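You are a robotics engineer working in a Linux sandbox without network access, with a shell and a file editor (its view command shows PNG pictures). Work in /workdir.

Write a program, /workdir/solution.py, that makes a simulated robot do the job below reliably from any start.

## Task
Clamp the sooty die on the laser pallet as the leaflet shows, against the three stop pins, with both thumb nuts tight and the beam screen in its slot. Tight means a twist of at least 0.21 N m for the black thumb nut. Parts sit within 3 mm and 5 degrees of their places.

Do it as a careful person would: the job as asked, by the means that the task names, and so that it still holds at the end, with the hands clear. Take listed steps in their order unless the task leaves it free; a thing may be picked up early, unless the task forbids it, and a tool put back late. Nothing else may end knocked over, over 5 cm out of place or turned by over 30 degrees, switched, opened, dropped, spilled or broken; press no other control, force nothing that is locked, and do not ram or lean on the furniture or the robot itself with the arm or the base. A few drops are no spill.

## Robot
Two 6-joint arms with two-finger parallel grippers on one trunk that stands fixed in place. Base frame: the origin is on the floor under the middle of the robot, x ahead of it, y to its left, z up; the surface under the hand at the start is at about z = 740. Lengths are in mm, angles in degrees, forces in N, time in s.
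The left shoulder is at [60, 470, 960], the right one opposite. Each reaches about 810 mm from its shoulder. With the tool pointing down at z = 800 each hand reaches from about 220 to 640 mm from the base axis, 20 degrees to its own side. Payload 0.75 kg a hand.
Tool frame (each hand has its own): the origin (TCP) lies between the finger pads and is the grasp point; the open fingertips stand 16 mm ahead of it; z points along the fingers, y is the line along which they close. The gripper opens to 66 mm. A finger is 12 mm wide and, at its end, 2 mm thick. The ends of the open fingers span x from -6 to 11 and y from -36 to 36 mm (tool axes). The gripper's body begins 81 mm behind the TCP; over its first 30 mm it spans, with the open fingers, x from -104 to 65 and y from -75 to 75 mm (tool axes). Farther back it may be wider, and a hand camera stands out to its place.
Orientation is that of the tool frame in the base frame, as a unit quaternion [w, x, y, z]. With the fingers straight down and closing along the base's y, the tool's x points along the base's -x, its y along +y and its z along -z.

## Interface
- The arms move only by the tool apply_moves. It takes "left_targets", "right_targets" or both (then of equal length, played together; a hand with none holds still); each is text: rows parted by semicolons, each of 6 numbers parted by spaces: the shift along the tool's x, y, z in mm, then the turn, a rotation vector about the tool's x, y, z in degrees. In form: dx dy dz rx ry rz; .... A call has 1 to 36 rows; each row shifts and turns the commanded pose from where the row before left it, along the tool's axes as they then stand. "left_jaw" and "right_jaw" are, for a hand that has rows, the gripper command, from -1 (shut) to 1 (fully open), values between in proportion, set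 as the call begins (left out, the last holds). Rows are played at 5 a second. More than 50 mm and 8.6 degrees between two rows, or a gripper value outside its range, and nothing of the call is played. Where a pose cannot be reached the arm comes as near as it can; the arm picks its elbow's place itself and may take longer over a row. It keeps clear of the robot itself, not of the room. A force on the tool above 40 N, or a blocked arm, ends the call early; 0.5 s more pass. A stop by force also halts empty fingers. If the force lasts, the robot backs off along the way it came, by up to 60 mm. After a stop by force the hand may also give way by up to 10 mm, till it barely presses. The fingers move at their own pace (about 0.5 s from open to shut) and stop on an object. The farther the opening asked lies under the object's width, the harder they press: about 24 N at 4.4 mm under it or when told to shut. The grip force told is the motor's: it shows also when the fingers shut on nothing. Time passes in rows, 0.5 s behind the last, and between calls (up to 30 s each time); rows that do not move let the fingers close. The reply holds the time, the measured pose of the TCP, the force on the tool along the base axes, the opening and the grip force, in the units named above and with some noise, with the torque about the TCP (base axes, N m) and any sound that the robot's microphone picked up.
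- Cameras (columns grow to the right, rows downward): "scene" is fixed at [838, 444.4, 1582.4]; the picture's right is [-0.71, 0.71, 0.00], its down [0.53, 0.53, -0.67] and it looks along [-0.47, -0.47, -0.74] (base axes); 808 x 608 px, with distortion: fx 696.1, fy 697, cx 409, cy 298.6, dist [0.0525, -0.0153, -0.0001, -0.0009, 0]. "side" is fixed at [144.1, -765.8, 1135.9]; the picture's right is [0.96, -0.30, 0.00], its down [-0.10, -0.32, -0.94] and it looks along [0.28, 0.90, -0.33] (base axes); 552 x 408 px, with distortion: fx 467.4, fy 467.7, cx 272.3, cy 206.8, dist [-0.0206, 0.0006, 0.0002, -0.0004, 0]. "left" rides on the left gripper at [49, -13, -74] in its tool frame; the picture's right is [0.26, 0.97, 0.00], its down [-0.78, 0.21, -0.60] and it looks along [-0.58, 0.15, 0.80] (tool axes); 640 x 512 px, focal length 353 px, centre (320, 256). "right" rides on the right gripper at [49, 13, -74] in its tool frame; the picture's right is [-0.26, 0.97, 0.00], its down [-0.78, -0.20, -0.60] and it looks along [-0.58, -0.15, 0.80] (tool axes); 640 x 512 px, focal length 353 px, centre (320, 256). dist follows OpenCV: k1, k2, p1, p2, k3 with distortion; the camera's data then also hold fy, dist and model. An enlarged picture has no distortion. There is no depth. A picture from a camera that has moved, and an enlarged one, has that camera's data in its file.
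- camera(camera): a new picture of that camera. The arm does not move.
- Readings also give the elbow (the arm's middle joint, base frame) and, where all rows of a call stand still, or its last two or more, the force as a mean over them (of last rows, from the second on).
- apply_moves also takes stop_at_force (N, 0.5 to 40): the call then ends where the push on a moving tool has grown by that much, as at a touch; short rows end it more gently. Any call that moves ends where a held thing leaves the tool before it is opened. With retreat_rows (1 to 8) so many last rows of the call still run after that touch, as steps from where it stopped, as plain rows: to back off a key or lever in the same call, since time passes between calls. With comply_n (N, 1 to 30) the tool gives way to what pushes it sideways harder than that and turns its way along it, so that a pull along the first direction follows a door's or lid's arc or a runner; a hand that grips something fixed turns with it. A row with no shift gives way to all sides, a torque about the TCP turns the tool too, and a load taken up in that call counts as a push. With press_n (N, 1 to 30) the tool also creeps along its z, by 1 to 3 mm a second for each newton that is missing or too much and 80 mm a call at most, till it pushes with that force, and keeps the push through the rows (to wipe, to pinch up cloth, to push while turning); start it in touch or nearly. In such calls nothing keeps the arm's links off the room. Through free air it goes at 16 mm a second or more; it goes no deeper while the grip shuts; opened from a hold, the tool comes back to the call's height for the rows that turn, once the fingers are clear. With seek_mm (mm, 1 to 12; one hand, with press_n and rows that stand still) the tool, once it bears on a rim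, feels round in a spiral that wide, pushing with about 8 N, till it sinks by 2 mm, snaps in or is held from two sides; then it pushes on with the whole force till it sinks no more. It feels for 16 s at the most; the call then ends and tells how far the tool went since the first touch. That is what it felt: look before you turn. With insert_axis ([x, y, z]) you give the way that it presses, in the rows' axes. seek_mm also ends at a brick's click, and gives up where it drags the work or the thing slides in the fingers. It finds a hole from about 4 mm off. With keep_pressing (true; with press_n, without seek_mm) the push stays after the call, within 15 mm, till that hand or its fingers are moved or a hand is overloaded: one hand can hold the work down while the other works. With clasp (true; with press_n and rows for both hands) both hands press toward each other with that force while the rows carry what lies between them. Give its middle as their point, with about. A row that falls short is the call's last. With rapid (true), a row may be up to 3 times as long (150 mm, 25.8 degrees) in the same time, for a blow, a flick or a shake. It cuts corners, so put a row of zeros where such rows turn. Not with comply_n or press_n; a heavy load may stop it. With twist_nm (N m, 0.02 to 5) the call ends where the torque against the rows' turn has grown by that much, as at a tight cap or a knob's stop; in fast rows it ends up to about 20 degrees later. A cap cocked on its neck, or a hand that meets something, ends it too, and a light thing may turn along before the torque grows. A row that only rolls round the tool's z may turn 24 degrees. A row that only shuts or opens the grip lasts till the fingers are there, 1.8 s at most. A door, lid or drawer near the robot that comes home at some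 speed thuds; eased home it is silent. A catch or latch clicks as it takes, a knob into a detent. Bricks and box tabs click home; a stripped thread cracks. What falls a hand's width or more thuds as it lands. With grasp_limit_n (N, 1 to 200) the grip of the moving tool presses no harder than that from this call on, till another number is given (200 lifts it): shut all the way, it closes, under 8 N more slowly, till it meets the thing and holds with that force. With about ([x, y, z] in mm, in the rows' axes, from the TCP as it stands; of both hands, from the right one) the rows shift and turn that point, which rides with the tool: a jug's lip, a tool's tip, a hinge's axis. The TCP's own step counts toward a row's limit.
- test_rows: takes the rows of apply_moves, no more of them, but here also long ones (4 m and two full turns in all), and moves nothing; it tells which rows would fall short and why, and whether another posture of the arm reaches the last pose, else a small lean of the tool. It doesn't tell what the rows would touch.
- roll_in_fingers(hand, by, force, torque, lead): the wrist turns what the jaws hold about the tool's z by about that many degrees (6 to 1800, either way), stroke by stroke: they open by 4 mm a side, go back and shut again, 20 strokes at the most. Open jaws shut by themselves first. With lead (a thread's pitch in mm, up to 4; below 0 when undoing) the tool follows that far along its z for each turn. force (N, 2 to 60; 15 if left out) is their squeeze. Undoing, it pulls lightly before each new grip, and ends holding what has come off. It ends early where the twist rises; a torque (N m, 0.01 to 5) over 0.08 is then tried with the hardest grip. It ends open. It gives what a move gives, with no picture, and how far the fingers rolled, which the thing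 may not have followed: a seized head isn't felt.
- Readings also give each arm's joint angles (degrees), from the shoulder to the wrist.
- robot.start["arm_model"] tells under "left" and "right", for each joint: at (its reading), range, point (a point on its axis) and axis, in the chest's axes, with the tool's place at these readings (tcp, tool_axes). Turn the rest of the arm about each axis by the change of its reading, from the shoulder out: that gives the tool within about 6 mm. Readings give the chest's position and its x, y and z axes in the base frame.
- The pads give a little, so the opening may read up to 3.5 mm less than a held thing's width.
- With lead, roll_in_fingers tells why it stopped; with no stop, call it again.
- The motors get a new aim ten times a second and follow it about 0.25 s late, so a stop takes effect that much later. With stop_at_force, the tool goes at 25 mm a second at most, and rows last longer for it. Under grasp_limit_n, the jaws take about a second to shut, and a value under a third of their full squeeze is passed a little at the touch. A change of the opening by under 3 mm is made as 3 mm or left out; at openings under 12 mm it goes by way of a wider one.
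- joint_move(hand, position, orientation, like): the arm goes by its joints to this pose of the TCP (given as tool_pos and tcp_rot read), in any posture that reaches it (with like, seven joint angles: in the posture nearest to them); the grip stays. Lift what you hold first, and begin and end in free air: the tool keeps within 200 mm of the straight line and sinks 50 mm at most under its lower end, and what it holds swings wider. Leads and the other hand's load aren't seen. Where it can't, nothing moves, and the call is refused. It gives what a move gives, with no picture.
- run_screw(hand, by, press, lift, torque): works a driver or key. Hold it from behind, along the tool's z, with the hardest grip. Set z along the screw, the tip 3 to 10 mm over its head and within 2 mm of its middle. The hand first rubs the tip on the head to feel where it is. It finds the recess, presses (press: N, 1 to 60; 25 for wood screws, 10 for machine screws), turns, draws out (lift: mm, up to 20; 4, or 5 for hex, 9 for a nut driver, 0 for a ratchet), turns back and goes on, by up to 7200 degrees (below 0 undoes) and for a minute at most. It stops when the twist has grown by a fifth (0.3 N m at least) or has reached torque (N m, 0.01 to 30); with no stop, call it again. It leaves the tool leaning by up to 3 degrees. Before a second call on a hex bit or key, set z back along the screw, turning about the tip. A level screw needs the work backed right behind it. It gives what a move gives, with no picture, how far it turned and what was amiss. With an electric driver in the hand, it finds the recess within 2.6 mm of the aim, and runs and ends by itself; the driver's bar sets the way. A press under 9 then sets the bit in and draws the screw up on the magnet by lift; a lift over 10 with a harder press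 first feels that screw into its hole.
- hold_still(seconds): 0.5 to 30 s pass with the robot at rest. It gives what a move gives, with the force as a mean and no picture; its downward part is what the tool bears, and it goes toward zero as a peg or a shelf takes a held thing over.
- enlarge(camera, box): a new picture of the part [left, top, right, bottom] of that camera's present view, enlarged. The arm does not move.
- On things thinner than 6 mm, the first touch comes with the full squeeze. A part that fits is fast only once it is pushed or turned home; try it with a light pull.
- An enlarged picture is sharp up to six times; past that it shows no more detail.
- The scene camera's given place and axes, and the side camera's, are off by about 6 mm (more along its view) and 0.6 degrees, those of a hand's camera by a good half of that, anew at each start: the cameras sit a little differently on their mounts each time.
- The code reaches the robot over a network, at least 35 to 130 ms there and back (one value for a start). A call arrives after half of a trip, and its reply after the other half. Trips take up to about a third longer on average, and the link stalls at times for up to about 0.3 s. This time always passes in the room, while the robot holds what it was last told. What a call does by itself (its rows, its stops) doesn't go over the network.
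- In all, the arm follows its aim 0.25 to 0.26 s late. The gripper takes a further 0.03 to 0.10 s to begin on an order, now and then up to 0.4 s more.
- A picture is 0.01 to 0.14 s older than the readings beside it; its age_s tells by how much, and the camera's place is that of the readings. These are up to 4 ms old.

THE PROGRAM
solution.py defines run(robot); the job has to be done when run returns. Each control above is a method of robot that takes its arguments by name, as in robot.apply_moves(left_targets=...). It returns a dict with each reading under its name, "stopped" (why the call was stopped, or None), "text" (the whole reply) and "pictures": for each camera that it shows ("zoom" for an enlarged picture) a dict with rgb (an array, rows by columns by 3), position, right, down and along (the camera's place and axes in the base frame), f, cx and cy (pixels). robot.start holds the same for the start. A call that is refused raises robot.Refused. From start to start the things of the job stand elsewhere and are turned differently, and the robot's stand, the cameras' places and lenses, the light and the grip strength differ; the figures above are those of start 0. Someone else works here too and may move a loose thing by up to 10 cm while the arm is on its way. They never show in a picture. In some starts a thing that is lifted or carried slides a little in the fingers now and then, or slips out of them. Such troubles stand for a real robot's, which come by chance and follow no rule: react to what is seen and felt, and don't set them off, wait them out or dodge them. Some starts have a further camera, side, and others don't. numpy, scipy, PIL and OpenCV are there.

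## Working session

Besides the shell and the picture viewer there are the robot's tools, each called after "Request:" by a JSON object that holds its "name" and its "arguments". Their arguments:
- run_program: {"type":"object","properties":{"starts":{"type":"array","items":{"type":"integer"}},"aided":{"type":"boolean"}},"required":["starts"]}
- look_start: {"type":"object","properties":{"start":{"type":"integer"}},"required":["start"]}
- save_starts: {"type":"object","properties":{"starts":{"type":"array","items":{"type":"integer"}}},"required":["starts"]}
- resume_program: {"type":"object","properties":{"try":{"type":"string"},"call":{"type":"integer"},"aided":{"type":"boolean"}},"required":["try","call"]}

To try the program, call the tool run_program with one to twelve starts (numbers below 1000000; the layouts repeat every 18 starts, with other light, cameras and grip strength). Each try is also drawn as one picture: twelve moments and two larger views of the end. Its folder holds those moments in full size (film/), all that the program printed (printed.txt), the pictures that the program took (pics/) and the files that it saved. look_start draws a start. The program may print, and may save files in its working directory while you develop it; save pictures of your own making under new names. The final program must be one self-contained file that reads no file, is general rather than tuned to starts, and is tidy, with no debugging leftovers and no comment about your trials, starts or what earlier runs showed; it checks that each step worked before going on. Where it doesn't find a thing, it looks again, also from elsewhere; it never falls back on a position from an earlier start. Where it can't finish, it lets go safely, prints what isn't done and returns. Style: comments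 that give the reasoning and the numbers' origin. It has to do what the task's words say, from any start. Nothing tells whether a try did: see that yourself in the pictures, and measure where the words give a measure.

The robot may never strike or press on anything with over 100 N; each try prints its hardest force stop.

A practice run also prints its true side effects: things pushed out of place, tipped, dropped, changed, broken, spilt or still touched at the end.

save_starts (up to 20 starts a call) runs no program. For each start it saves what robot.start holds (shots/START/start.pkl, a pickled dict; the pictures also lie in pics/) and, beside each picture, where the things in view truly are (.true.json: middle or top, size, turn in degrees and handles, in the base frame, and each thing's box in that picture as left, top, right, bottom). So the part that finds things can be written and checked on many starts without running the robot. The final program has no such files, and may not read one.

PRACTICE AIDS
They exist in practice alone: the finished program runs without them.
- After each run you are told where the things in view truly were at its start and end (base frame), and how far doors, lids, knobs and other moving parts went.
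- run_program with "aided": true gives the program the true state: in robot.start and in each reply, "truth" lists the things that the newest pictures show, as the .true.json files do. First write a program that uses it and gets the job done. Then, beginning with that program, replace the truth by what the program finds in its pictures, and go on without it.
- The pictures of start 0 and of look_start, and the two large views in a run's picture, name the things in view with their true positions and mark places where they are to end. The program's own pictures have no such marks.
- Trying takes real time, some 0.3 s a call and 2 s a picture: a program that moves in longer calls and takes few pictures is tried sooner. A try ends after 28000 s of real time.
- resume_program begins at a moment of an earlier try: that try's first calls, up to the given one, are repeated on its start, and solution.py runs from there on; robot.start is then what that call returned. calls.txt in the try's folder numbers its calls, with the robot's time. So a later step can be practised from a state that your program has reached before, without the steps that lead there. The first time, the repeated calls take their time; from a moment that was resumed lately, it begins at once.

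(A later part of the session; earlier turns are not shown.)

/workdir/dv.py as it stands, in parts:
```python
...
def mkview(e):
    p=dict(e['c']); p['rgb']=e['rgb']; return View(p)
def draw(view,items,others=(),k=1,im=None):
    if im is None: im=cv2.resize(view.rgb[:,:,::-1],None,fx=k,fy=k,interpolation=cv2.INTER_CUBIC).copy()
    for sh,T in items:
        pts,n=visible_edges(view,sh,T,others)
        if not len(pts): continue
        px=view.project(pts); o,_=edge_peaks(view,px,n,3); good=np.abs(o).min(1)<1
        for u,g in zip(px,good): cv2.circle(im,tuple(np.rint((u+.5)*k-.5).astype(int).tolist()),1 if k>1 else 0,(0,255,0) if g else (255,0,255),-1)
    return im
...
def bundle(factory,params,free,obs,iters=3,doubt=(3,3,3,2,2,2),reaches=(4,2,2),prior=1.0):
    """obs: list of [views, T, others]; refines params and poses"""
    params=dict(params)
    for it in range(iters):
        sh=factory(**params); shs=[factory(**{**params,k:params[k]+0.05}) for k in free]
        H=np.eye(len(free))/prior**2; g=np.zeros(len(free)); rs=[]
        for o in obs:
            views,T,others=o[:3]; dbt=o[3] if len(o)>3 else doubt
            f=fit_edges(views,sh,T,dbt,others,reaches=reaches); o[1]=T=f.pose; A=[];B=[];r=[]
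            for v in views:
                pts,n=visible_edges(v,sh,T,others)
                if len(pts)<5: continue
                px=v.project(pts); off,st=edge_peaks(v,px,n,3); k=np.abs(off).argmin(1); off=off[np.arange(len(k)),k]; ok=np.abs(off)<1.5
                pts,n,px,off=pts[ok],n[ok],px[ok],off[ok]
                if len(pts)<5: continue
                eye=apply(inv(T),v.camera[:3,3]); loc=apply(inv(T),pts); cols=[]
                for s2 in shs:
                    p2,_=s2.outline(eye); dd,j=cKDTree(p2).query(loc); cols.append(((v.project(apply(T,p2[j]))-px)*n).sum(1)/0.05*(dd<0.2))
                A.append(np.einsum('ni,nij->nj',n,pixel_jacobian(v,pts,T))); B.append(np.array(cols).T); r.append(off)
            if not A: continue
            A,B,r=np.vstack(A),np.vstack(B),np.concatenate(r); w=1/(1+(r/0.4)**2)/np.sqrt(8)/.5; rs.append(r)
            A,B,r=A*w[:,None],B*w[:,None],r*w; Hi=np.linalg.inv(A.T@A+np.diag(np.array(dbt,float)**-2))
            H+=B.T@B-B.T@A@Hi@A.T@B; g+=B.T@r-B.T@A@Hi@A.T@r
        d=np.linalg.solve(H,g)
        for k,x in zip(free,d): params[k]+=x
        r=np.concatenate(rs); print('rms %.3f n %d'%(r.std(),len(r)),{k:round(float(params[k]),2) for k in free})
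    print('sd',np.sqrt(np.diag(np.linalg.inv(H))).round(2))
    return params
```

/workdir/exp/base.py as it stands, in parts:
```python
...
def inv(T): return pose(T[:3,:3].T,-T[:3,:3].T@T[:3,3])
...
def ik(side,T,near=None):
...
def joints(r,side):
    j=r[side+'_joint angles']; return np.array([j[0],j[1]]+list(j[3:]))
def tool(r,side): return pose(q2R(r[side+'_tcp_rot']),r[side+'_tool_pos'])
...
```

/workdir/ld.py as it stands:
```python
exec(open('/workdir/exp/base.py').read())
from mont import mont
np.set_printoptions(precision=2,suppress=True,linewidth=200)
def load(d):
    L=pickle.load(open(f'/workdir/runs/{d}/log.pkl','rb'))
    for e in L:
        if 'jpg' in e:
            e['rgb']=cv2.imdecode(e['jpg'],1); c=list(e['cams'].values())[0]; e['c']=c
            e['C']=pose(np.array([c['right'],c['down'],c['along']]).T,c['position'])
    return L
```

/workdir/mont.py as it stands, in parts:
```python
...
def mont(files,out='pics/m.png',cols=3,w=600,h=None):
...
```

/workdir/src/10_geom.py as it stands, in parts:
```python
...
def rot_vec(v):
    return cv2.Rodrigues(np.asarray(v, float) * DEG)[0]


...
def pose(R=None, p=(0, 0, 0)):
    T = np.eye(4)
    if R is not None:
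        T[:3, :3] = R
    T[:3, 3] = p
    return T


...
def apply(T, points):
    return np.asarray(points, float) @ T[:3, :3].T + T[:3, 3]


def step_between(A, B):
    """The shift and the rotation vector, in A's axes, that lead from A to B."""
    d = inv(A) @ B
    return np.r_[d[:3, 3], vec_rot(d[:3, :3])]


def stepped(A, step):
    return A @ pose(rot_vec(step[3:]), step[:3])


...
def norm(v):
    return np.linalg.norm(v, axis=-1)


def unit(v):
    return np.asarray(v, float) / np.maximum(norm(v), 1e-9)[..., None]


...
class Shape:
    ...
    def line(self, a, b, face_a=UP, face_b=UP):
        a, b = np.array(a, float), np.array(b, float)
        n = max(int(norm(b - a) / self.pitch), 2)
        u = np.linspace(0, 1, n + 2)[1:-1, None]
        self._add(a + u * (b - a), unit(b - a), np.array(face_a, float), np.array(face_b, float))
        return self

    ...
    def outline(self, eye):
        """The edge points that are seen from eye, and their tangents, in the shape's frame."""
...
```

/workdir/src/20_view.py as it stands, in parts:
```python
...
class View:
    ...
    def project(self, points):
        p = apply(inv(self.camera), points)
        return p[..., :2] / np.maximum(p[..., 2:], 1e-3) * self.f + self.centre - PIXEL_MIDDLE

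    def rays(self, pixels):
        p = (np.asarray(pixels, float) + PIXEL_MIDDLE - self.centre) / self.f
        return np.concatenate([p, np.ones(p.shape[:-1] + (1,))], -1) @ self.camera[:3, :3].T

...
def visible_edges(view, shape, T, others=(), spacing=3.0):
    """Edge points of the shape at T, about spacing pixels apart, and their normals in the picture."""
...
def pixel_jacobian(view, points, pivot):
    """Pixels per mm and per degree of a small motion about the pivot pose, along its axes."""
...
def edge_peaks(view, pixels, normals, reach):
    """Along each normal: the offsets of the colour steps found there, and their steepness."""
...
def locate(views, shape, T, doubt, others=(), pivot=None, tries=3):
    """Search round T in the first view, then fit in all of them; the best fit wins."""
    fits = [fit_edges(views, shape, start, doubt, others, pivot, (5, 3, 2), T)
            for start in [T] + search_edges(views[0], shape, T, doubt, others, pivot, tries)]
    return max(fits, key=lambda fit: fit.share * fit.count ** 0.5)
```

View /workdir/pics/m.png

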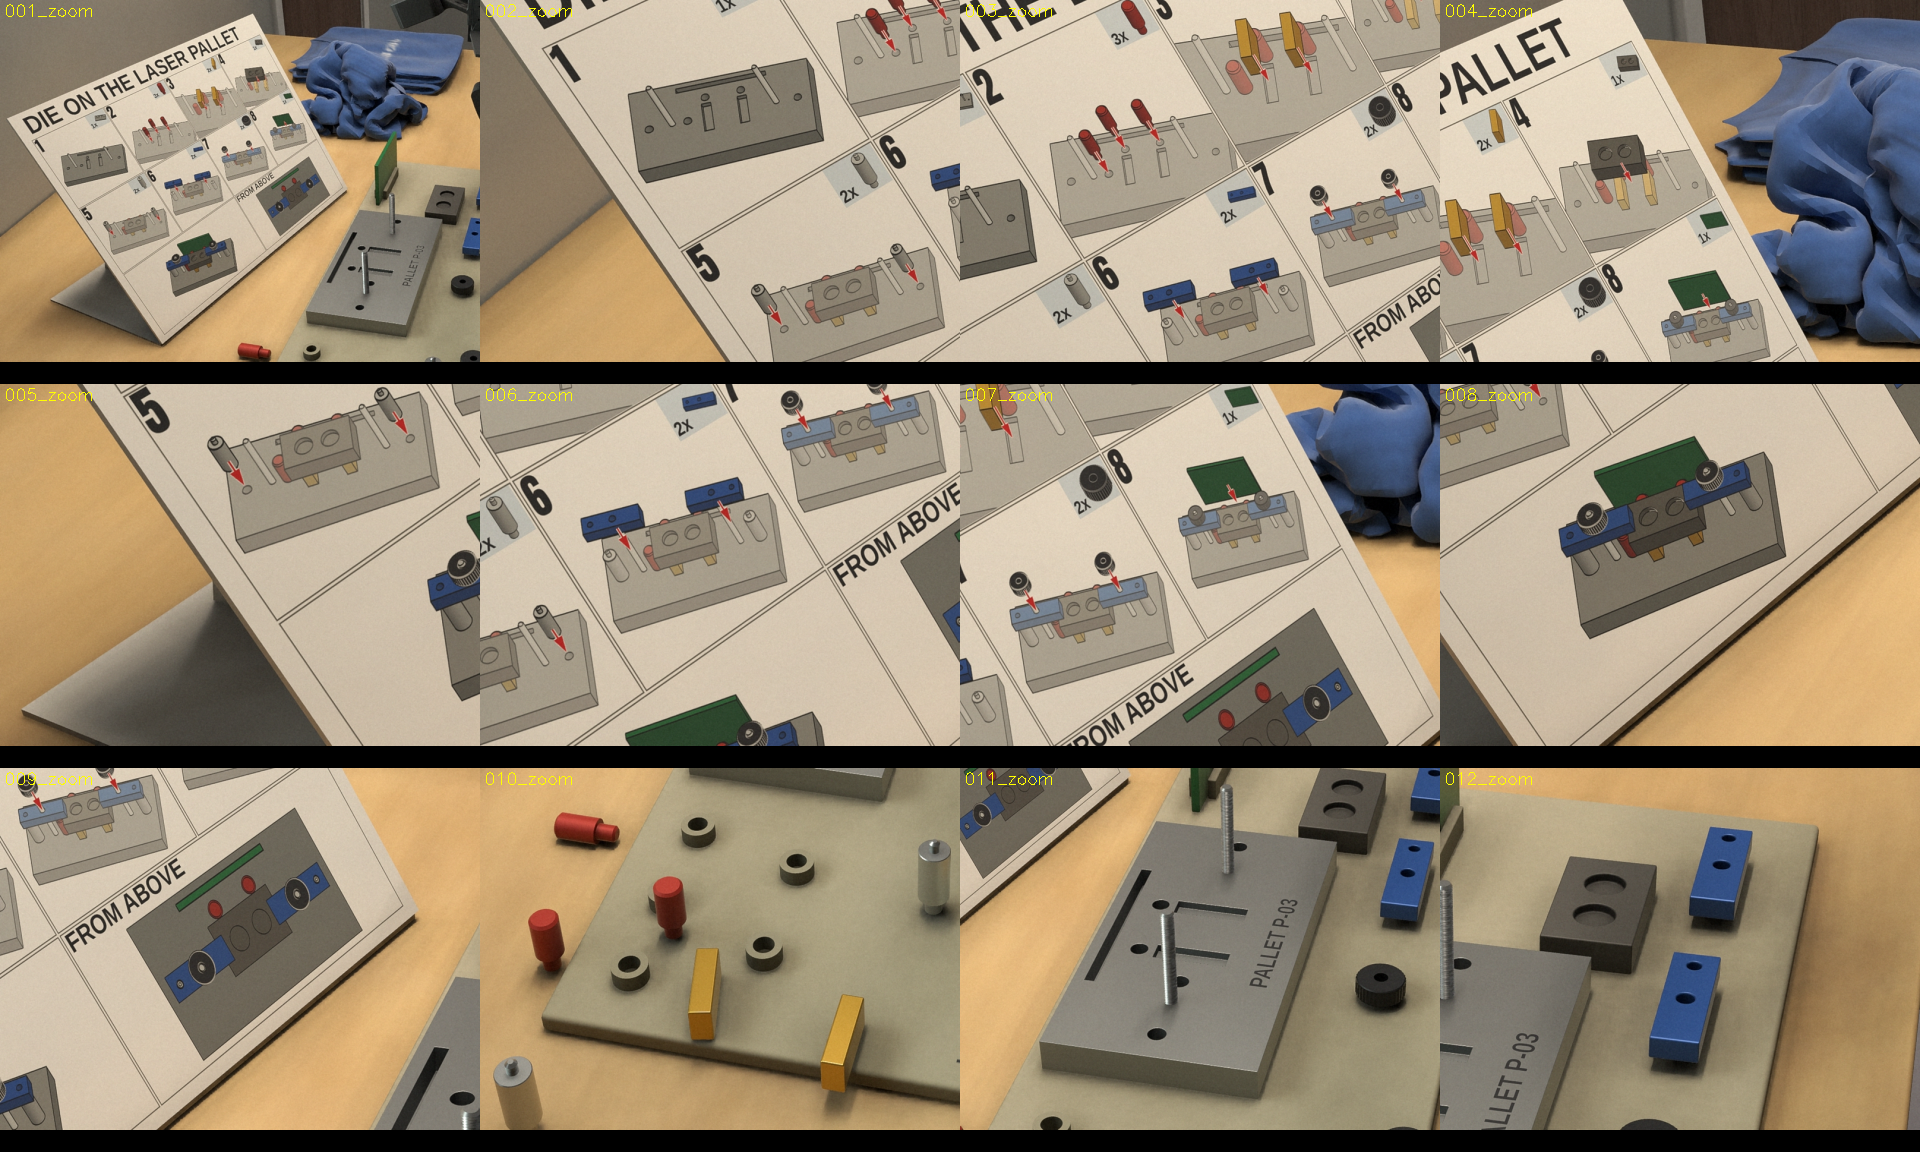

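```bash
cd /workdir; cat t6.py; cat > t9.py <<'E'
exec(open('dv.py').read())
MN={'left':pose(rot_vec([-31.06,-24.0,72.35]),[49,-13,-74]),'right':pose(rot_vec([-25.72,-33.28,100.83]),[49,13,-74])}
import os
for d in sorted(os.listdir('runs')):
    if os.path.exists(f'runs/{d}/log.pkl') and d.startswith('005'):
        L=load(d)
        print(d,[(e['thing']['name'][:6],e['thing']['size'],e['thing'].get('tilt')) for e in L if e.get('tag')=='partzoom'])
E
python t9.py
```

```text
exec(open('dv.py').read())
from scipy.optimize import least_squares
cal=pickle.load(open('cal2.pkl','rb'))
def frames(h,q,dl=np.zeros(4)):
    s=SG[h]; F=[]; T=pose(Rz(s*q[0]),[60,-s*470,960.]); F.append(T)
    T=T@pose(Ry(q[1])); F.append(T); T=T@pose(Ry(q[2]),[60+dl[0],0,300+dl[1]]); F.append(T)
    T=T@pose(Rz(s*q[3]),[0,0,200]); F.append(T); T=T@pose(Ry(q[4]),[0,0,100+dl[2]]); F.append(T); T=T@pose(Rz(s*q[5]),[0,0,LT]); F.append(T)
    return F
def grav(h,q):
    F=frames(h,q); ax=[F[0][:3,2]*SG[h],F[1][:3,1],F[2][:3,1],F[3][:3,2]*SG[h],F[4][:3,1],F[5][:3,2]*SG[h]]
    com=[(1,apply(F[1],[20,0,200]),0.8),(2,apply(F[2],[0,0,110]),0.32),(3,apply(F[3],[0,0,50]),0.41),(4,apply(F[4],[0,0,45]),0.12),(5,apply(F[5],[-10,0,-95]),0.6)]
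    return np.array([sum(np.cross(c-F[j][:3,3],[0,0,-9.81*m])@ax[j] for k,c,m in com if k>=j) for j in range(6)])/1000
names=dict(off=6,cam=6,base=6,flex=5,len=3,gain=6,sgn=6,ecc=12,play=6)
def model(h,r,x):
    q=r['q']; g=r['g']
    dq=x['off']+np.r_[0,x['flex']]*g+x['gain']*q/100+x['sgn']*np.tanh(g/0.05)+x['ecc'][:6]*np.sin(q*D)+x['ecc'][6:]*np.cos(q*D)+x['play']*r['dir']
    T=frames(h,q+dq,x['len'])[-1]; B=pose(rot_vec(x['base'][3:]),x['base'][:3]); S=shift(60,-SG[h]*470,960)
    return stepped(S@B@inv(S)@T,x['cam'])
for d in cal:
  for h in SG:
    R=[r for r in cal[d] if r['h']==h]
    qp=None
    for r in R:
        r['q']=ik(h,r['read']); r['g']=grav(h,r['q']); r['dir']=np.zeros(6) if qp is None else np.clip((r['q']-qp)/.3,-1,1); qp=r['q']
    for use in (['off','cam'],['off','cam','flex'],['off','cam','flex','base'],['off','cam','flex','base','sgn'],['off','cam','flex','base','play'],['off','cam','flex','base','gain'],['off','cam','flex','base','len']):
        def un(v):
            x={k:np.zeros(n) for k,n in names.items()}; i=0
            for k in use: x[k]=v[i:i+names[k]]; i+=names[k]
            return x
        def res(v): x=un(v); return np.r_[np.concatenate([step_between(model(h,r,x),r['true'])/[.25,.25,.25,.06,.06,.06] for r in R]),v/3]
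        s=least_squares(res,np.zeros(sum(names[k] for k in use)),max_nfev=6); x=un(s.x)
        E=np.array([step_between(model(h,r,x),r['true']) for r in R])
        print(d[4:],h,use[2:],'rms',E.std(0), {k:x[k] for k in use[-1:]} if len(use)!=4 else x)
005_start11 [('stop p', [16.0, 16.0, 38.0], 0), ('stop p', [16.0, 16.0, 38.0], 0), ('stop p', [16.0, 16.0, 38.0], 90), ('sooty ', [84.0, 48.0, 18.0], 0), ('rest b', [12.0, 44.0, 21.0], 0), ('heel p', [18.0, 18.0, 53.0], 0), ('strap ', [78.0, 24.0, 12.0], 0), ('rest b', [12.0, 44.0, 21.0], 0), ('heel p', [18.0, 18.0, 53.0], 0), ('strap ', [78.0, 24.0, 12.0], 0), ('beam s', [120.0, 6.0, 70.0], 0), ('black ', [29.0, 29.0, 15.0], 90), ('black ', [29.0, 29.0, 15.0], 90)]
005_start12 [('stop p', [16.0, 16.0, 38.0], 0), ('stop p', [16.0, 16.0, 38.0], 90), ('stop p', [16.0, 16.0, 38.0], 0), ('sooty ', [84.0, 48.0, 18.0], 0), ('rest b', [12.0, 44.0, 21.0], 0), ('heel p', [18.0, 18.0, 53.0], 0), ('strap ', [78.0, 24.0, 12.0], 0), ('rest b', [12.0, 44.0, 21.0], 22), ('heel p', [18.0, 18.0, 53.0], 0), ('strap ', [78.0, 24.0, 12.0], 0), ('beam s', [120.0, 6.0, 70.0], 0), ('black ', [29.0, 29.0, 15.0], 0), ('black ', [29.0, 29.0, 15.0], 0)]
005_start7 [('stop p', [16.0, 16.0, 38.0], 0), ('stop p', [16.0, 16.0, 38.0], 0), ('stop p', [16.0, 16.0, 38.0], 0), ('sooty ', [84.0, 48.0, 18.0], 0), ('rest b', [12.0, 44.0, 21.0], 0), ('heel p', [18.0, 18.0, 53.0], 0), ('strap ', [78.0, 24.0, 12.0], 0), ('rest b', [12.0, 44.0, 21.0], 0), ('heel p', [18.0, 18.0, 53.0], 0), ('strap ', [78.0, 24.0, 12.0], 0), ('beam s', [120.0, 6.0, 70.0], 0), ('black ', [29.0, 29.0, 15.0], 0), ('black ', [29.0, 29.0, 15.0], 180)]
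```

```bash
cd /workdir; cat > t8.py <<'E'
exec(open('dv.py').read())
L=load('005_start7')
E=[e for e in L if e.get('tag') in('finger','fingerzoom') and e['cam']=='left']
print([(e['tag'],e['read']['left_gripper_width']) for e in E])
g=lambda e:(255*(e['rgb'][:,:,::-1]/255.)**0.5).astype(np.uint8)
mont([g(E[i]) for i in (0,2,3,5,7,11)],cols=3,w=640,out='pics/m.png')
E
python t8.py
```

```text
[('finger', 66.0), ('fingerzoom', 66.0), ('finger', 50.0), ('fingerzoom', 50.0), ('finger', 33.0), ('fingerzoom', 33.0), ('finger', 20.1), ('fingerzoom', 20.1), ('finger', 9.9), ('fingerzoom', 9.9), ('finger', 0.0), ('fingerzoom', 0.0)]
```

View /workdir/pics/m.png

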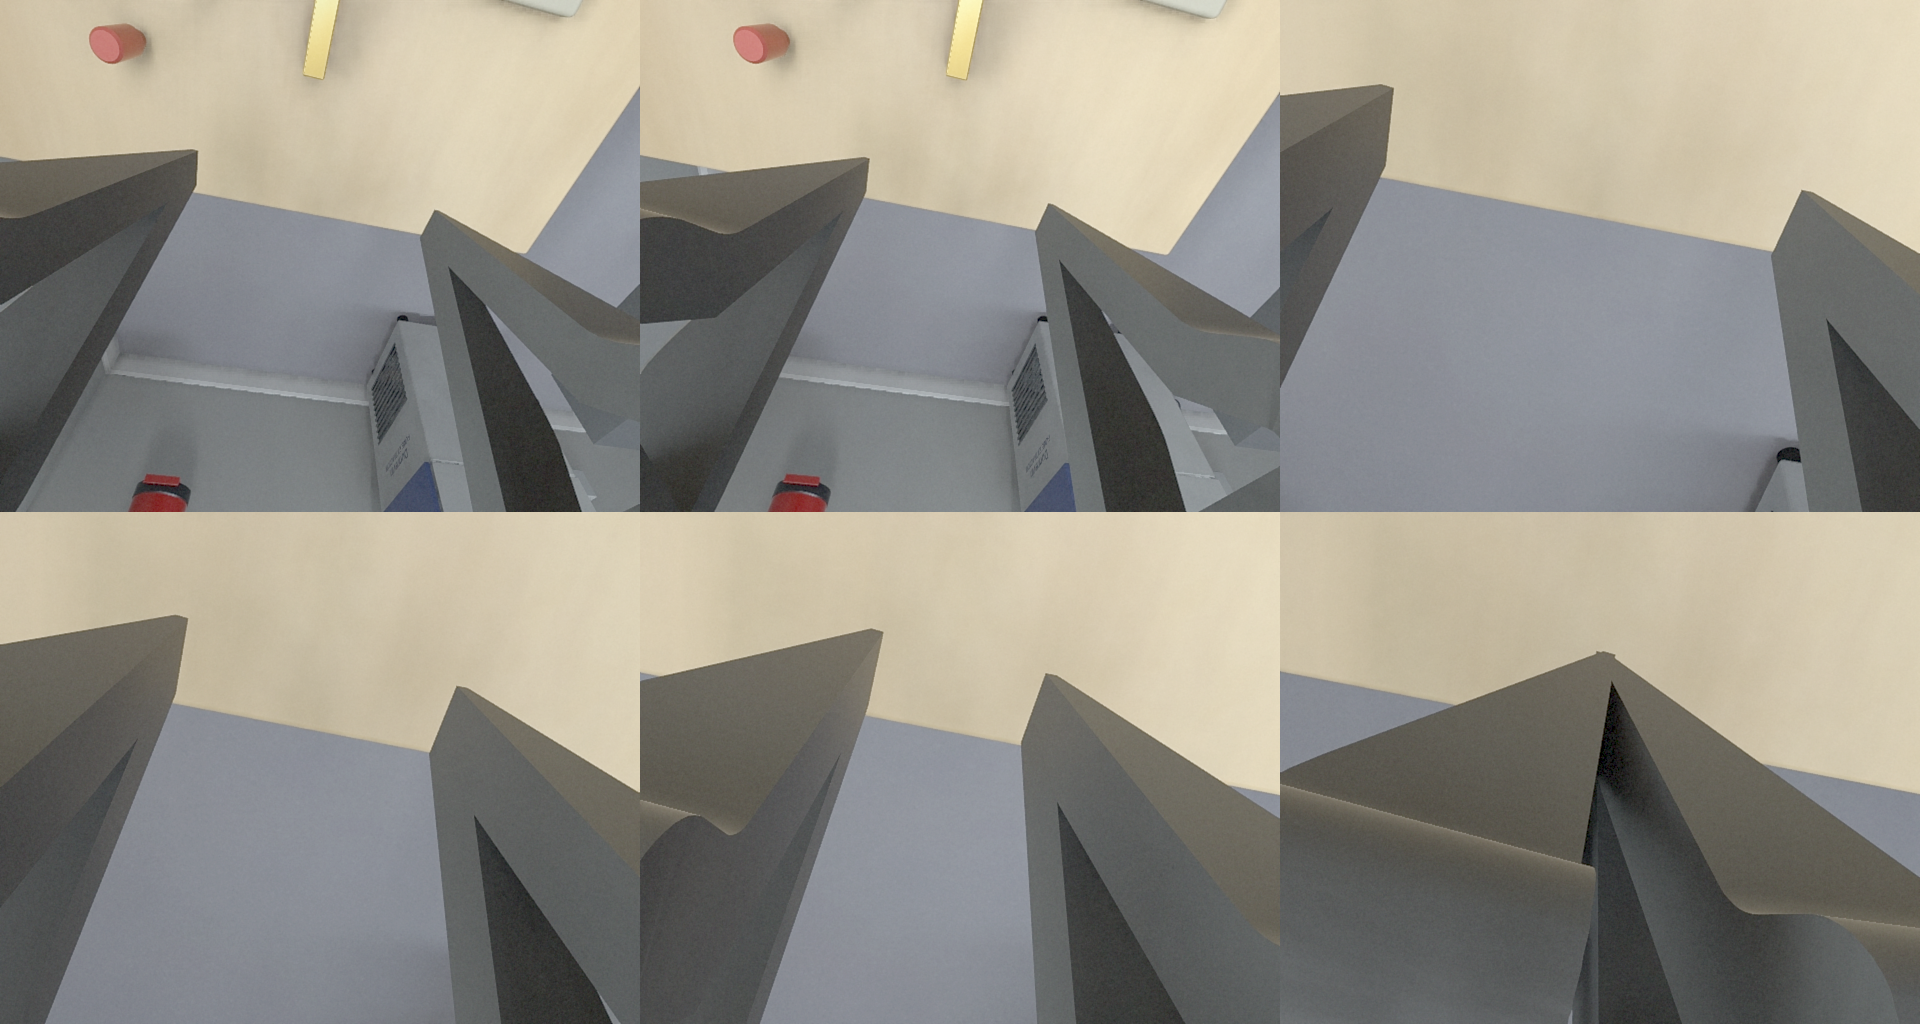

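```bash
cd /workdir; cat > t7.py <<'E'
exec(open('dv.py').read())
from scipy.optimize import least_squares
MN={'left':pose(rot_vec([-31.06,-24.0,72.35]),[49,-13,-74]),'right':pose(rot_vec([-25.72,-33.28,100.83]),[49,13,-74])}
O={}
for d in ('005_start11','005_start12','005_start7'):
    for e in load(d):
        if e.get('tag') in('fingerzoom','finger') and e['read'][e['cam']+'_gripper_width']>15:
            v=mkview(e); v.camera=MN[e['cam']]; O.setdefault((d,e['cam']),[]).append((v,e['read'][e['cam']+'_gripper_width'],e['tag']))
Z=[o for o in O['005_start7','left'] if o[2]=='fingerzoom']
eye=MN['left'][:3,3]
def tri(obs):
    A=np.zeros((3,3)); b=np.zeros(3)
    for v,dy,px in obs:
        r=unit(v.rays(px)); P=np.eye(3)-np.outer(r,r); A+=P; b+=P@(eye-[0,dy,0])
    return np.linalg.solve(A,b)
v50,v33,v20=Z[1][0],Z[2][0],Z[3][0]
for n,g,ps in (('A-',-1,[(113,88),(187,106),(242,120)]),('B-',-1,[(106,165),(176,181),(230,193)]),('A+',1,[(523,191),(458,175),(406,162)]),('B+',1,[(492,255),(430,241),(382,231)]),('hole-',-1,[(52,207),(137,227),(199,241)]),('hole+',1,[(547,319),(475,303),(418,291)])):
    print(n,tri([(v,g*w/2,p) for v,w,p in zip((v50,v33,v20),(50,33,20.1),ps)]))
E
python t7.py
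```

```text
A- [ 9.74 -2.01 14.68]
B- [ 0.7  -1.58 13.23]
A+ [10.15 -2.21 13.34]
B+ [-0.2  -1.86 14.58]
hole- [ 3.43 -3.78 -2.88]
hole+ [ 3.55 -0.12 -3.29]
```

```bash
cd /workdir; cat >> t7.py <<'E'
def fac(w,xa,xb,y0,y1,xc,y2,xd,y3,xe,dz):
    s=Shape(0.7)
    for g in (1,-1):
        P=lambda x,y,z:(x,g*(w/2+y),z)
        n=unit([1,0,-1.])
        s.line(P(xa,y0,16),P(xb,y0,16),n,n); s.line(P(xa,y0,16),P(xc,y2,-4),n,n); s.line(P(xb,y1,16),P(xd,y3,-4),n,n)
    return s
p=dict(xa=-2.5,xb=7.5,y0=0,y1=1.0,xc=-10,y2=2.1,xd=15,y3=10,xe=0,dz=0)
free=['xa','y0','y1','xc','y2','xd','y3']
TT={}
for k,obs in O.items():
    v,w,_=obs[3]
    f=locate([v],fac(w,**p),np.eye(4),(4,4,4,.3,.3,.3),pivot=MN[k[1]]); TT[k]=f.pose; print(k,f.share,step_between(np.eye(4),f.pose))
for it in range(8):
    H=np.eye(len(free))/9; g=np.zeros(len(free)); rs=[]; keep={}
    for key,obs in O.items():
        T=TT[key]; AA=[];BB=[];rr=[]; R=12 if it<3 else 5 if it<5 else 2; piv=T@MN[key[1]]
        for v,w,tag in obs:
            sh=fac(w,**p); pts,n=visible_edges(v,sh,T)
            if len(pts)<5: continue
            px=v.project(pts); off,st=edge_peaks(v,px,n,R); k=(np.abs(off)/(st+1)**2).argmin(1); off=off[np.arange(len(k)),k]; ok=(np.abs(off)<R)&(st[np.arange(len(k)),k]>5)
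            pts,n,px,off=pts[ok],n[ok],px[ok],off[ok]; eye=apply(inv(T),v.camera[:3,3]); loc=apply(inv(T),pts); cols=[]
            if len(pts)<5: continue
            for k in free:
                p2,_=fac(w,**{**p,k:p[k]+.02}).outline(eye); dd,j=cKDTree(p2).query(loc); cols.append(((v.project(apply(T,p2[j]))-px)*n).sum(1)/.02*(dd<.05))
            A=np.einsum('ni,nij->nj',n,pixel_jacobian(v,pts,piv)); B=np.array(cols).T; wt=1/np.sqrt(1+(off/(R/4))**2); AA.append(A*wt[:,None]); BB.append(B*wt[:,None]); rr.append(off*wt); rs.append(off)
        A,B,r=np.vstack(AA),np.vstack(BB),np.concatenate(rr); dbt=np.array((4,4,4,.3,.3,.3)); Pr=np.diag(dbt**-2.)*4; away=step_between(MN[key[1]],piv)
        Hi=np.linalg.inv(A.T@A+Pr); a=A.T@r-Pr@away; H+=B.T@B-B.T@A@Hi@A.T@B; g+=B.T@r-B.T@A@Hi@a; keep[key]=(Hi,a,A.T@B,piv)
    dx=np.linalg.solve(H,g)
    for k,x in zip(free,dx): p[k]+=x
    for key,(Hi,a,AB,piv) in keep.items(): TT[key]=stepped(piv,Hi@(a-AB@dx))@inv(MN[key[1]])
    print(np.concatenate(rs).std(),{k:round(float(x),2) for k,x in p.items()})
for k,T in TT.items(): print(k,step_between(MN[k[1]],inv(T)@MN[k[1]]),(inv(T)@MN[k[1]])[:3,3], 'TCP seen at',T[:3,3])
mont([draw(o[3][0],[(fac(o[3][1],**p),TT[k])]) for k,o in O.items()],cols=3,w=640)
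E
python t7.py
```

```text
A- [ 9.74 -2.01 14.68]
B- [ 0.7  -1.58 13.23]
A+ [10.15 -2.21 13.34]
B+ [-0.2  -1.86 14.58]
hole- [ 3.43 -3.78 -2.88]
hole+ [ 3.55 -0.12 -3.29]
('005_start11', 'left') 0.6527777777777778 [ 1.02  1.08  4.21  0.19 -0.   -0.18]
('005_start11', 'right') 0.6861313868613139 [ 0.11  3.43 -1.68 -0.26 -0.03  0.2 ]
('005_start12', 'left') 0.7131782945736435 [ 6.96  0.66 -6.12 -0.05 -0.    0.04]
('005_start12', 'right') 0.6258503401360545 [ 1.17  4.26  6.84 -0.07  0.04 -0.07]
('005_start7', 'left') 0.6715328467153284 [ 2.13 -1.88 -1.2   0.09 -0.05 -0.06]
('005_start7', 'right') 0.6241610738255033 [-7.01 -2.03  4.3  -0.07 -0.09  0.02]
3.547449785308722 {'xa': -2.52, 'xb': 7.5, 'y0': -0.12, 'y1': 2.31, 'xc': -9.45, 'y2': 1.79, 'xd': 12.04, 'y3': 10.6, 'xe': 0.0, 'dz': 0.0}
1.9449810474733675 {'xa': -2.36, 'xb': 7.5, 'y0': -0.13, 'y1': 1.95, 'xc': -9.37, 'y2': 1.81, 'xd': 11.51, 'y3': 10.75, 'xe': 0.0, 'dz': 0.0}
0.23440144728296117 {'xa': -2.38, 'xb': 7.5, 'y0': -0.13, 'y1': 1.92, 'xc': -9.36, 'y2': 1.8, 'xd': 11.51, 'y3': 10.68, 'xe': 0.0, 'dz': 0.0}
0.23065313415744926 {'xa': -2.38, 'xb': 7.5, 'y0': -0.13, 'y1': 1.92, 'xc': -9.35, 'y2': 1.8, 'xd': 11.51, 'y3': 10.66, 'xe': 0.0, 'dz': 0.0}
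0.2310032944941185 {'xa': -2.38, 'xb': 7.5, 'y0': -0.13, 'y1': 1.92, 'xc': -9.35, 'y2': 1.8, 'xd': 11.51, 'y3': 10.66, 'xe': 0.0, 'dz': 0.0}
0.2311068483164211 {'xa': -2.38, 'xb': 7.5, 'y0': -0.13, 'y1': 1.91, 'xc': -9.34, 'y2': 1.8, 'xd': 11.52, 'y3': 10.64, 'xe': 0.0, 'dz': 0.0}
0.2332081878549515 {'xa': -2.37, 'xb': 7.5, 'y0': -0.13, 'y1': 1.91, 'xc': -9.34, 'y2': 1.8, 'xd': 11.52, 'y3': 10.63, 'xe': 0.0, 'dz': 0.0}
0.23409399942555792 {'xa': -2.37, 'xb': 7.5, 'y0': -0.13, 'y1': 1.91, 'xc': -9.34, 'y2': 1.8, 'xd': 11.52, 'y3': 10.63, 'xe': 0.0, 'dz': 0.0}
('005_start11', 'left') [-1.42  2.86 -2.25 -0.06  0.08  0.11] [ 47.71 -14.12 -77.52] TCP seen at [1.32 0.96 3.57]
('005_start11', 'right') [-3.13 -0.45  2.67 -0.03 -0.12 -0.2 ] [ 48.61   9.67 -71.59] TCP seen at [ 0.37  3.52 -2.4 ]
('005_start12', 'left') [-2.35  1.47  9.05 -0.06  0.01 -0.25] [ 42.04 -13.59 -67.61] TCP seen at [ 7.02  0.59 -6.35]
('005_start12', 'right') [-3.54  5.28 -3.9  -0.26 -0.19  0.22] [ 48.06   9.08 -80.27] TCP seen at [1.24 4.28 6.49]
('005_start7', 'left') [ 1.27  1.33  2.87  0.08  0.04 -0.02] [ 46.64 -11.06 -72.49] TCP seen at [ 2.25 -1.97 -1.58]
('005_start7', 'right') [ 0.55 -3.13 -7.26  0.17 -0.23  0.11] [ 55.48  15.27 -77.96] TCP seen at [-6.8  -1.96  3.79]
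```

View /workdir/pics/m.png

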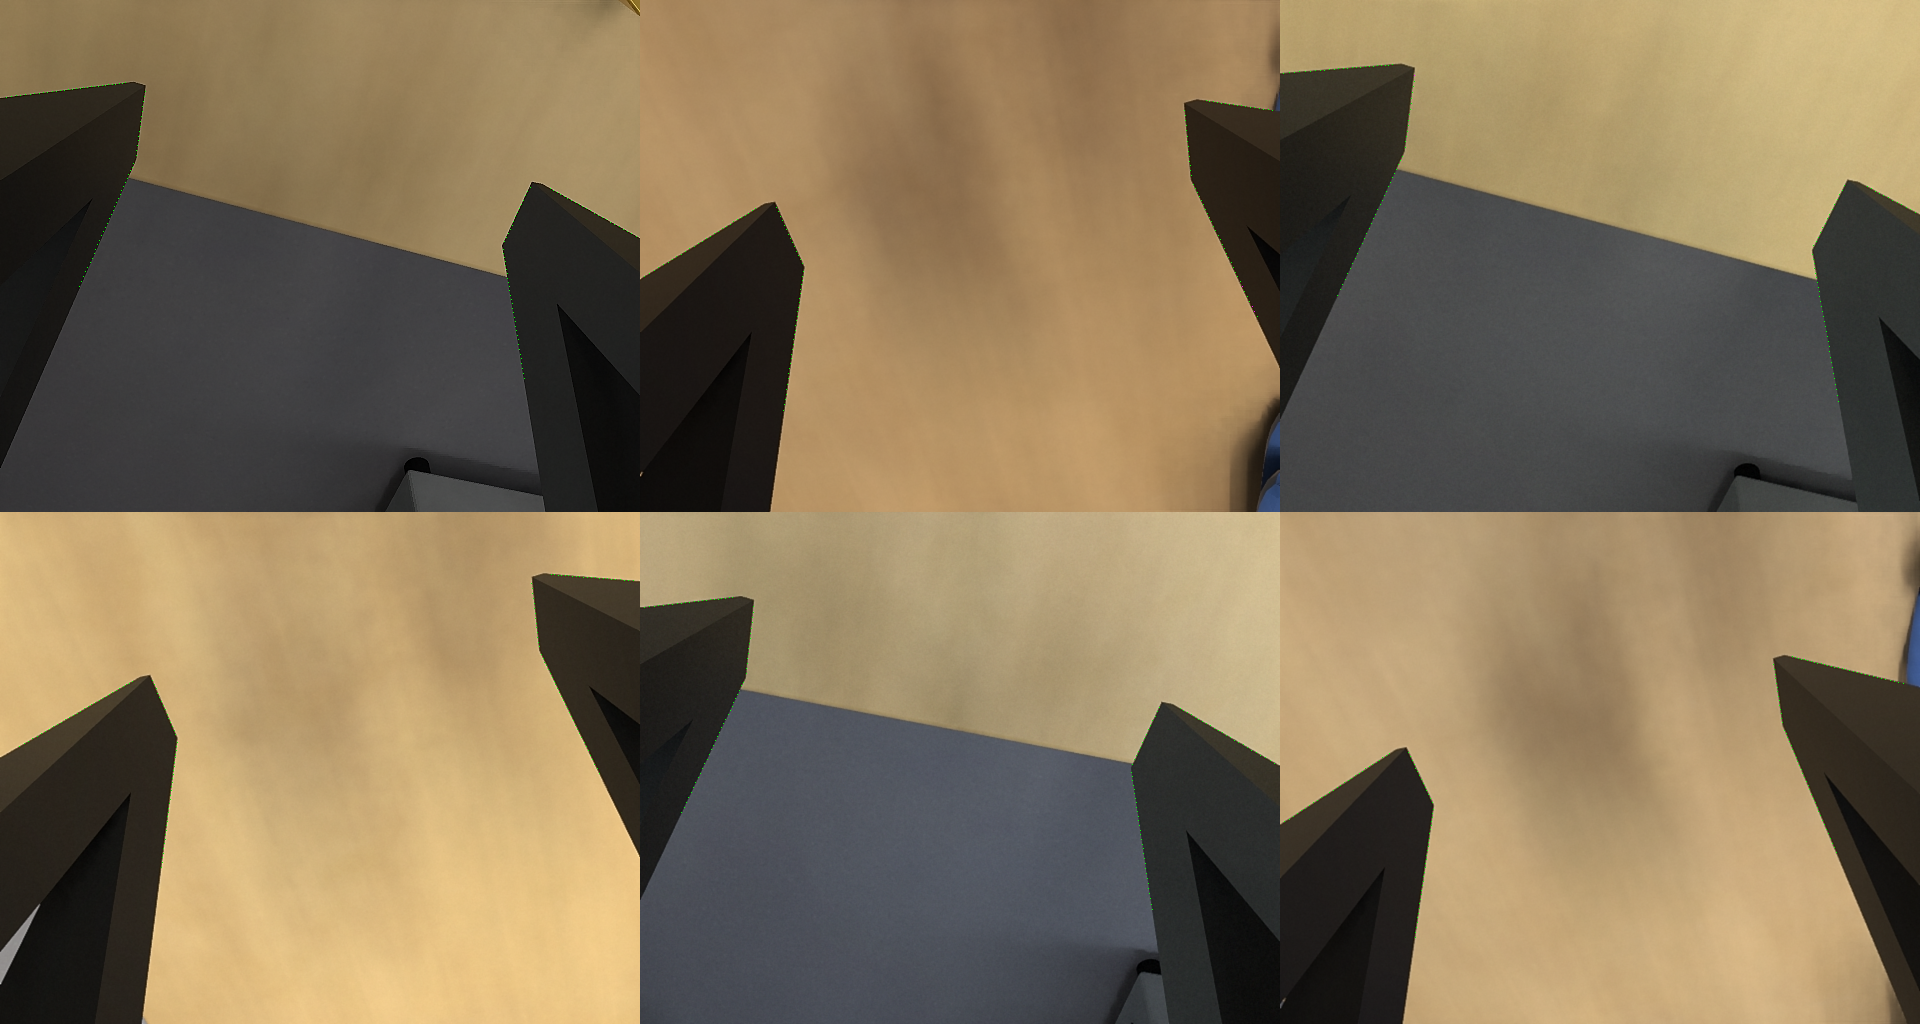

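```bash
cd /workdir; cat exp/e1.py; cat > t8.py <<'E'
exec(open('dv.py').read())
L=load('004_start5')
h='left'
for e in L[:110]:
    if e['kind']=='move':
        q=ik(h,tool(e,h)); c=ik(h,e['cmd'][h]); el=np.array(e[h+'_elbow'])-[60,470,960]
        q0=-np.arctan2(el[1],el[0])/D; q1=np.arctan2(np.hypot(el[0],el[1]),el[2])/D-np.arctan2(60,300)/D
        print('%.1f'%e['t'],c,c-q,'| el %.2f %.2f %.1f'%(q0-q[0],q1-q[1],np.linalg.norm(el)),joints(e,h)-q)
E
python t8.py | head -70
```

```text
def run(robot):
    b=Bot(robot)
    P=[t for t in robot.start['truth'] if t['name']=='laser pallet'][0]['centre']
    for h in SG:
        print(h,np.round(row(fk(h,joints(robot.start,h)),tool(robot.start,h)),2))
    b.go(left=pose(down(0),[380,250,950]),right=pose(down(0),[380,-250,950]),hold=3)
    q={h:ik(h,b.cmd[h]) for h in SG}
    seq=list(np.arange(1,9)*.3)+list(2.4-np.arange(1,17)*.3)+list(-2.4+np.arange(1,9)*.3)
    for d in seq: b.go(left=q['left']+d,right=q['right']+d,hold=1)
    print('wall',time.time()-b.t0)
    b.go(right=pose(down(0),[300,-330,1000]))
    x,y=P[:2]
    for k,(dx,dy,z,yaw,tilt) in enumerate([(30,0,900,0,10),(30,0,860,-50,15),(30,40,860,-90,10),(30,30,850,30,20),(20,20,880,-140,0),(20,0,860,-50,35)]):
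        b.go(left=pose(down(yaw,tilt,-50),[x+dx,y+dy,z]),hold=3,jaw={'left':1 if k!=1 else -0.5})
        b.pic('left')
        if k in (0,3): b.pic('left',[160,80,480,336])
    print('wall',time.time()-b.t0)
    b.dump()
2.3 [ 34.51   8.7  100.32  -0.    70.98  34.51] [-0.2  -1.18  0.42  0.25 -0.11 -0.51] | el -0.06 -0.01 305.8 [-0.    0.12 -0.09  0.05  0.11 -0.12]
3.3 [ 34.81   9.   100.62   0.3   71.28  34.81] [-0.06 -0.84  0.15  0.3   0.18 -0.29] | el -0.23 0.03 305.8 [ 0.03  0.06 -0.16  0.1   0.1  -0.2 ]
4.3 [ 35.11   9.3  100.92   0.6   71.58  35.11] [-0.18 -0.55  0.19  0.48  0.42 -0.26] | el 0.20 0.02 305.5 [ 0.01  0.04 -0.13  0.08  0.04 -0.17]
5.2 [ 35.41   9.6  101.22   0.9   71.88  35.41] [-0.05 -0.23  0.23  0.35  0.4  -0.32] | el 0.03 0.04 305.5 [-0.06  0.07 -0.09  0.15  0.01 -0.13]
6.2 [ 35.71   9.9  101.52   1.2   72.18  35.71] [ 0.11  0.13  0.41  0.22  0.2  -0.14] | el -0.11 0.10 305.5 [-0.1   0.13 -0.11  0.02  0.12 -0.15]
7.2 [ 36.01  10.2  101.82   1.5   72.48  36.01] [-0.01  0.49  0.14  0.16  0.39 -0.14] | el 0.12 0.11 305.7 [-0.02  0.19 -0.17  0.06  0.1  -0.05]
8.2 [ 36.31  10.5  102.12   1.8   72.78  36.31] [-0.08  0.68  0.18  0.44  0.49 -0.19] | el -0.24 0.00 305.7 [ 0.01  0.08 -0.04  0.04  0.01 -0.  ]
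9.2 [ 36.61  10.8  102.42   2.1   73.08  36.61] [ 0.01  0.6   0.11  0.56  0.37 -0.04] | el 0.10 -0.03 306.3 [ 0.01  0.1  -0.1   0.06  0.09 -0.14]
10.2 [ 36.91  11.1  102.72   2.4   73.38  36.91] [-0.09  0.63  0.18  0.41  0.31 -0.44] | el -0.26 0.02 306.1 [-0.1   0.13 -0.13  0.11  0.03 -0.25]
11.2 [ 36.61  10.8  102.42   2.1   73.08  36.61] [-0.36  0.26 -0.06  0.29  0.06 -0.66] | el -0.23 -0.06 306.1 [-0.06  0.05  0.02  0.09 -0.12 -0.16]
12.1 [ 36.31  10.5  102.12   1.8   72.78  36.31] [-0.33 -0.02 -0.28  0.17 -0.17 -0.69] | el 0.10 -0.03 306.1 [-0.04  0.08 -0.1   0.07 -0.05 -0.1 ]
13.1 [ 36.01  10.2  101.82   1.5   72.48  36.01] [-0.1  -0.25 -0.43 -0.08  0.03  0.1 ] | el -0.03 0.09 306.1 [-0.    0.14 -0.15  0.02  0.15 -0.1 ]
14.1 [ 35.71   9.9  101.52   1.2   72.18  35.71] [-0.32 -0.57 -0.21  0.06 -0.22 -0.27] | el 0.05 0.07 306.1 [-0.02  0.12 -0.12  0.06  0.1  -0.18]
15.1 [ 35.41   9.6  101.22   0.9   71.88  35.41] [-0.31 -0.88 -0.34  0.1  -0.06 -0.49] | el -0.23 -0.09 305.6 [-0.02  0.12 -0.16  0.1   0.06 -0.2 ]
16.1 [ 35.11   9.3  100.92   0.6   71.58  35.11] [-0.23 -1.24 -0.18  0.01 -0.32 -0.48] | el 0.10 0.02 306.0 [-0.03  0.05  0.    0.01 -0.   -0.09]
17.0 [ 34.81   9.   100.62   0.3   71.28  34.81] [-0.15 -1.34 -0.22  0.1  -0.21 -0.09] | el 0.25 -0.01 305.6 [ 0.04  0.06 -0.13  0.    0.01 -0.09]
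18.0 [ 34.51   8.7  100.32  -0.    70.98  34.51] [-0.27 -1.29 -0.39  0.1  -0.2  -0.31] | el 0.02 -0.11 305.9 [-0.08  0.11 -0.11  0.1   0.12 -0.11]
19.0 [ 34.21   8.4  100.02  -0.3   70.68  34.21] [-0.2  -1.23 -0.44 -0.04 -0.09 -0.4 ] | el 0.23 -0.04 306.2 [-0.    0.16 -0.15  0.06  0.13 -0.21]
20.0 [33.91  8.1  99.72 -0.6  70.38 33.91] [-0.3  -1.24 -0.38  0.11 -0.23 -0.53] | el 0.19 0.03 305.8 [ 0.09  0.06 -0.09  0.01  0.09 -0.04]
21.0 [33.61  7.8  99.42 -0.9  70.08 33.61] [-0.21 -1.12 -0.33  0.01 -0.17 -0.17] | el 0.06 0.04 306.0 [-0.02  0.08 -0.05  0.01  0.05  0.02]
21.9 [33.31  7.5  99.12 -1.2  69.78 33.31] [-0.29 -0.98 -0.42  0.25  0.05 -0.42] | el -0.06 -0.07 305.8 [ 0.    0.12 -0.14  0.05  0.17 -0.13]
22.9 [33.01  7.2  98.82 -1.5  69.48 33.01] [-0.28 -1.16 -0.35  0.1  -0.28 -0.46] | el 0.24 0.04 305.8 [ 0.01  0.13 -0.06 -0.    0.04  0.03]
23.9 [32.71  6.9  98.52 -1.8  69.18 32.71] [-0.23 -1.14 -0.47  0.01 -0.12 -0.58] | el -0.06 -0.04 306.3 [-0.04  0.06 -0.09  0.11  0.   -0.19]
24.9 [32.41  6.6  98.22 -2.1  68.88 32.41] [-0.13 -0.98 -0.81  0.05  0.17 -0.14] | el -0.39 0.06 305.5 [-0.04  0.12 -0.23  0.05  0.09 -0.15]
25.9 [32.11  6.3  97.92 -2.4  68.58 32.11] [-0.19 -1.05 -0.74 -0.02  0.08 -0.27] | el -0.13 0.01 306.3 [ 0.    0.15 -0.16 -0.02  0.1   0.02]
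26.9 [32.41  6.6  98.22 -2.1  68.88 32.41] [ 0.07 -0.7  -0.46  0.35  0.44 -0.03] | el -0.17 0.06 306.3 [-0.03  0.1  -0.17  0.05  0.16 -0.04]
28.0 [32.71  6.9  98.52 -1.8  69.18 32.71] [ 0.01 -0.41 -0.11  0.28  0.54  0.04] | el 0.29 -0.04 306.0 [ 0.01  0.08 -0.13 -0.02  0.05  0.03]
29.0 [33.01  7.2  98.82 -1.5  69.48 33.01] [ 0.08 -0.11  0.14  0.17  0.45  0.24] | el 0.06 -0.04 306.0 [-0.03  0.08 -0.17  0.07 -0.03 -0.07]
29.9 [33.31  7.5  99.12 -1.2  69.78 33.31] [-0.11  0.18  0.08  0.4   0.49 -0.39] | el 0.27 -0.07 305.8 [-0.02  0.08 -0.03 -0.    0.01  0.  ]
30.9 [33.61  7.8  99.42 -0.9  70.08 33.61] [ 0.15  0.55 -0.16  0.37  0.79 -0.14] | el 0.23 0.00 305.8 [ 0.04  0.15 -0.17 -0.03  0.11 -0.05]
31.9 [33.91  8.1  99.72 -0.6  70.38 33.91] [ 0.14  0.62  0.12  0.28  0.35 -0.03] | el 0.03 -0.01 306.4 [ 0.03  0.11 -0.09  0.08  0.07 -0.14]
32.9 [ 34.21   8.4  100.02  -0.3   70.68  34.21] [0.18 0.76 0.02 0.28 0.57 0.22] | el 0.27 0.01 305.7 [-0.03  0.05 -0.09 -0.02  0.09 -0.08]
33.9 [ 34.51   8.7  100.32  -0.    70.98  34.51] [ 0.07  0.49  0.13  0.35  0.26 -0.27] | el 0.23 -0.00 305.7 [ 0.06  0.09 -0.18 -0.05  0.08  0.02]
35.3 [ 34.51   8.7  100.32  -0.    70.98  34.51] [-0.01  0.46  0.15  0.45  0.21 -0.38] | el 0.15 -0.03 305.7 [-0.02  0.06 -0.17  0.05  0.13 -0.09]
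37.5 [44.36 36.76 66.29  1.06 67.   44.02] [ 0.18  0.4  -0.31  0.66 -0.23 -0.14] | el -0.09 -0.05 305.7 [ 0.02  0.04 -0.1   0.1  -0.03 -0.17]
40.0 [44.16 36.15 76.17  1.89 52.77 -6.78] [ 0.02 -0.    0.38  0.54  0.06 -0.48] | el -0.02 -0.01 306.1 [-0.04  0.15 -0.19 -0.05  0.09  0.  ]
42.3 [ 41.03  33.93  79.39   1.85  56.81 -49.85] [-0.2  -1.85  0.35  0.34  0.39 -0.34] | el 0.17 0.03 305.5 [-0.03  0.13 -0.14 -0.12  0.07  0.01]
46.6 [41.31 30.92 88.83  4.56 40.55 68.36] [ 0.9  -1.61  0.56  1.36 -0.22  0.91] | el -0.05 -0.09 305.9 [-0.01  0.07 -0.17  0.1   0.03 -0.14]
52.3 [ 43.94  40.72  62.49   0.    76.79 -96.06] [-0.03  0.34 -0.33  0.32  0.39 -0.7 ] | el -0.01 -0.02 306.5 [ 0.04  0.12 -0.12  0.02 -0.   -0.04]
56.0 [ 44.24  27.15  98.77   9.93  19.49 -14.1 ] [ 0.04 -1.64  0.34  1.01 -0.14 -0.76] | el -0.01 -0.06 305.5 [-0.    0.11 -0.13 -0.32  0.07  0.24]
```

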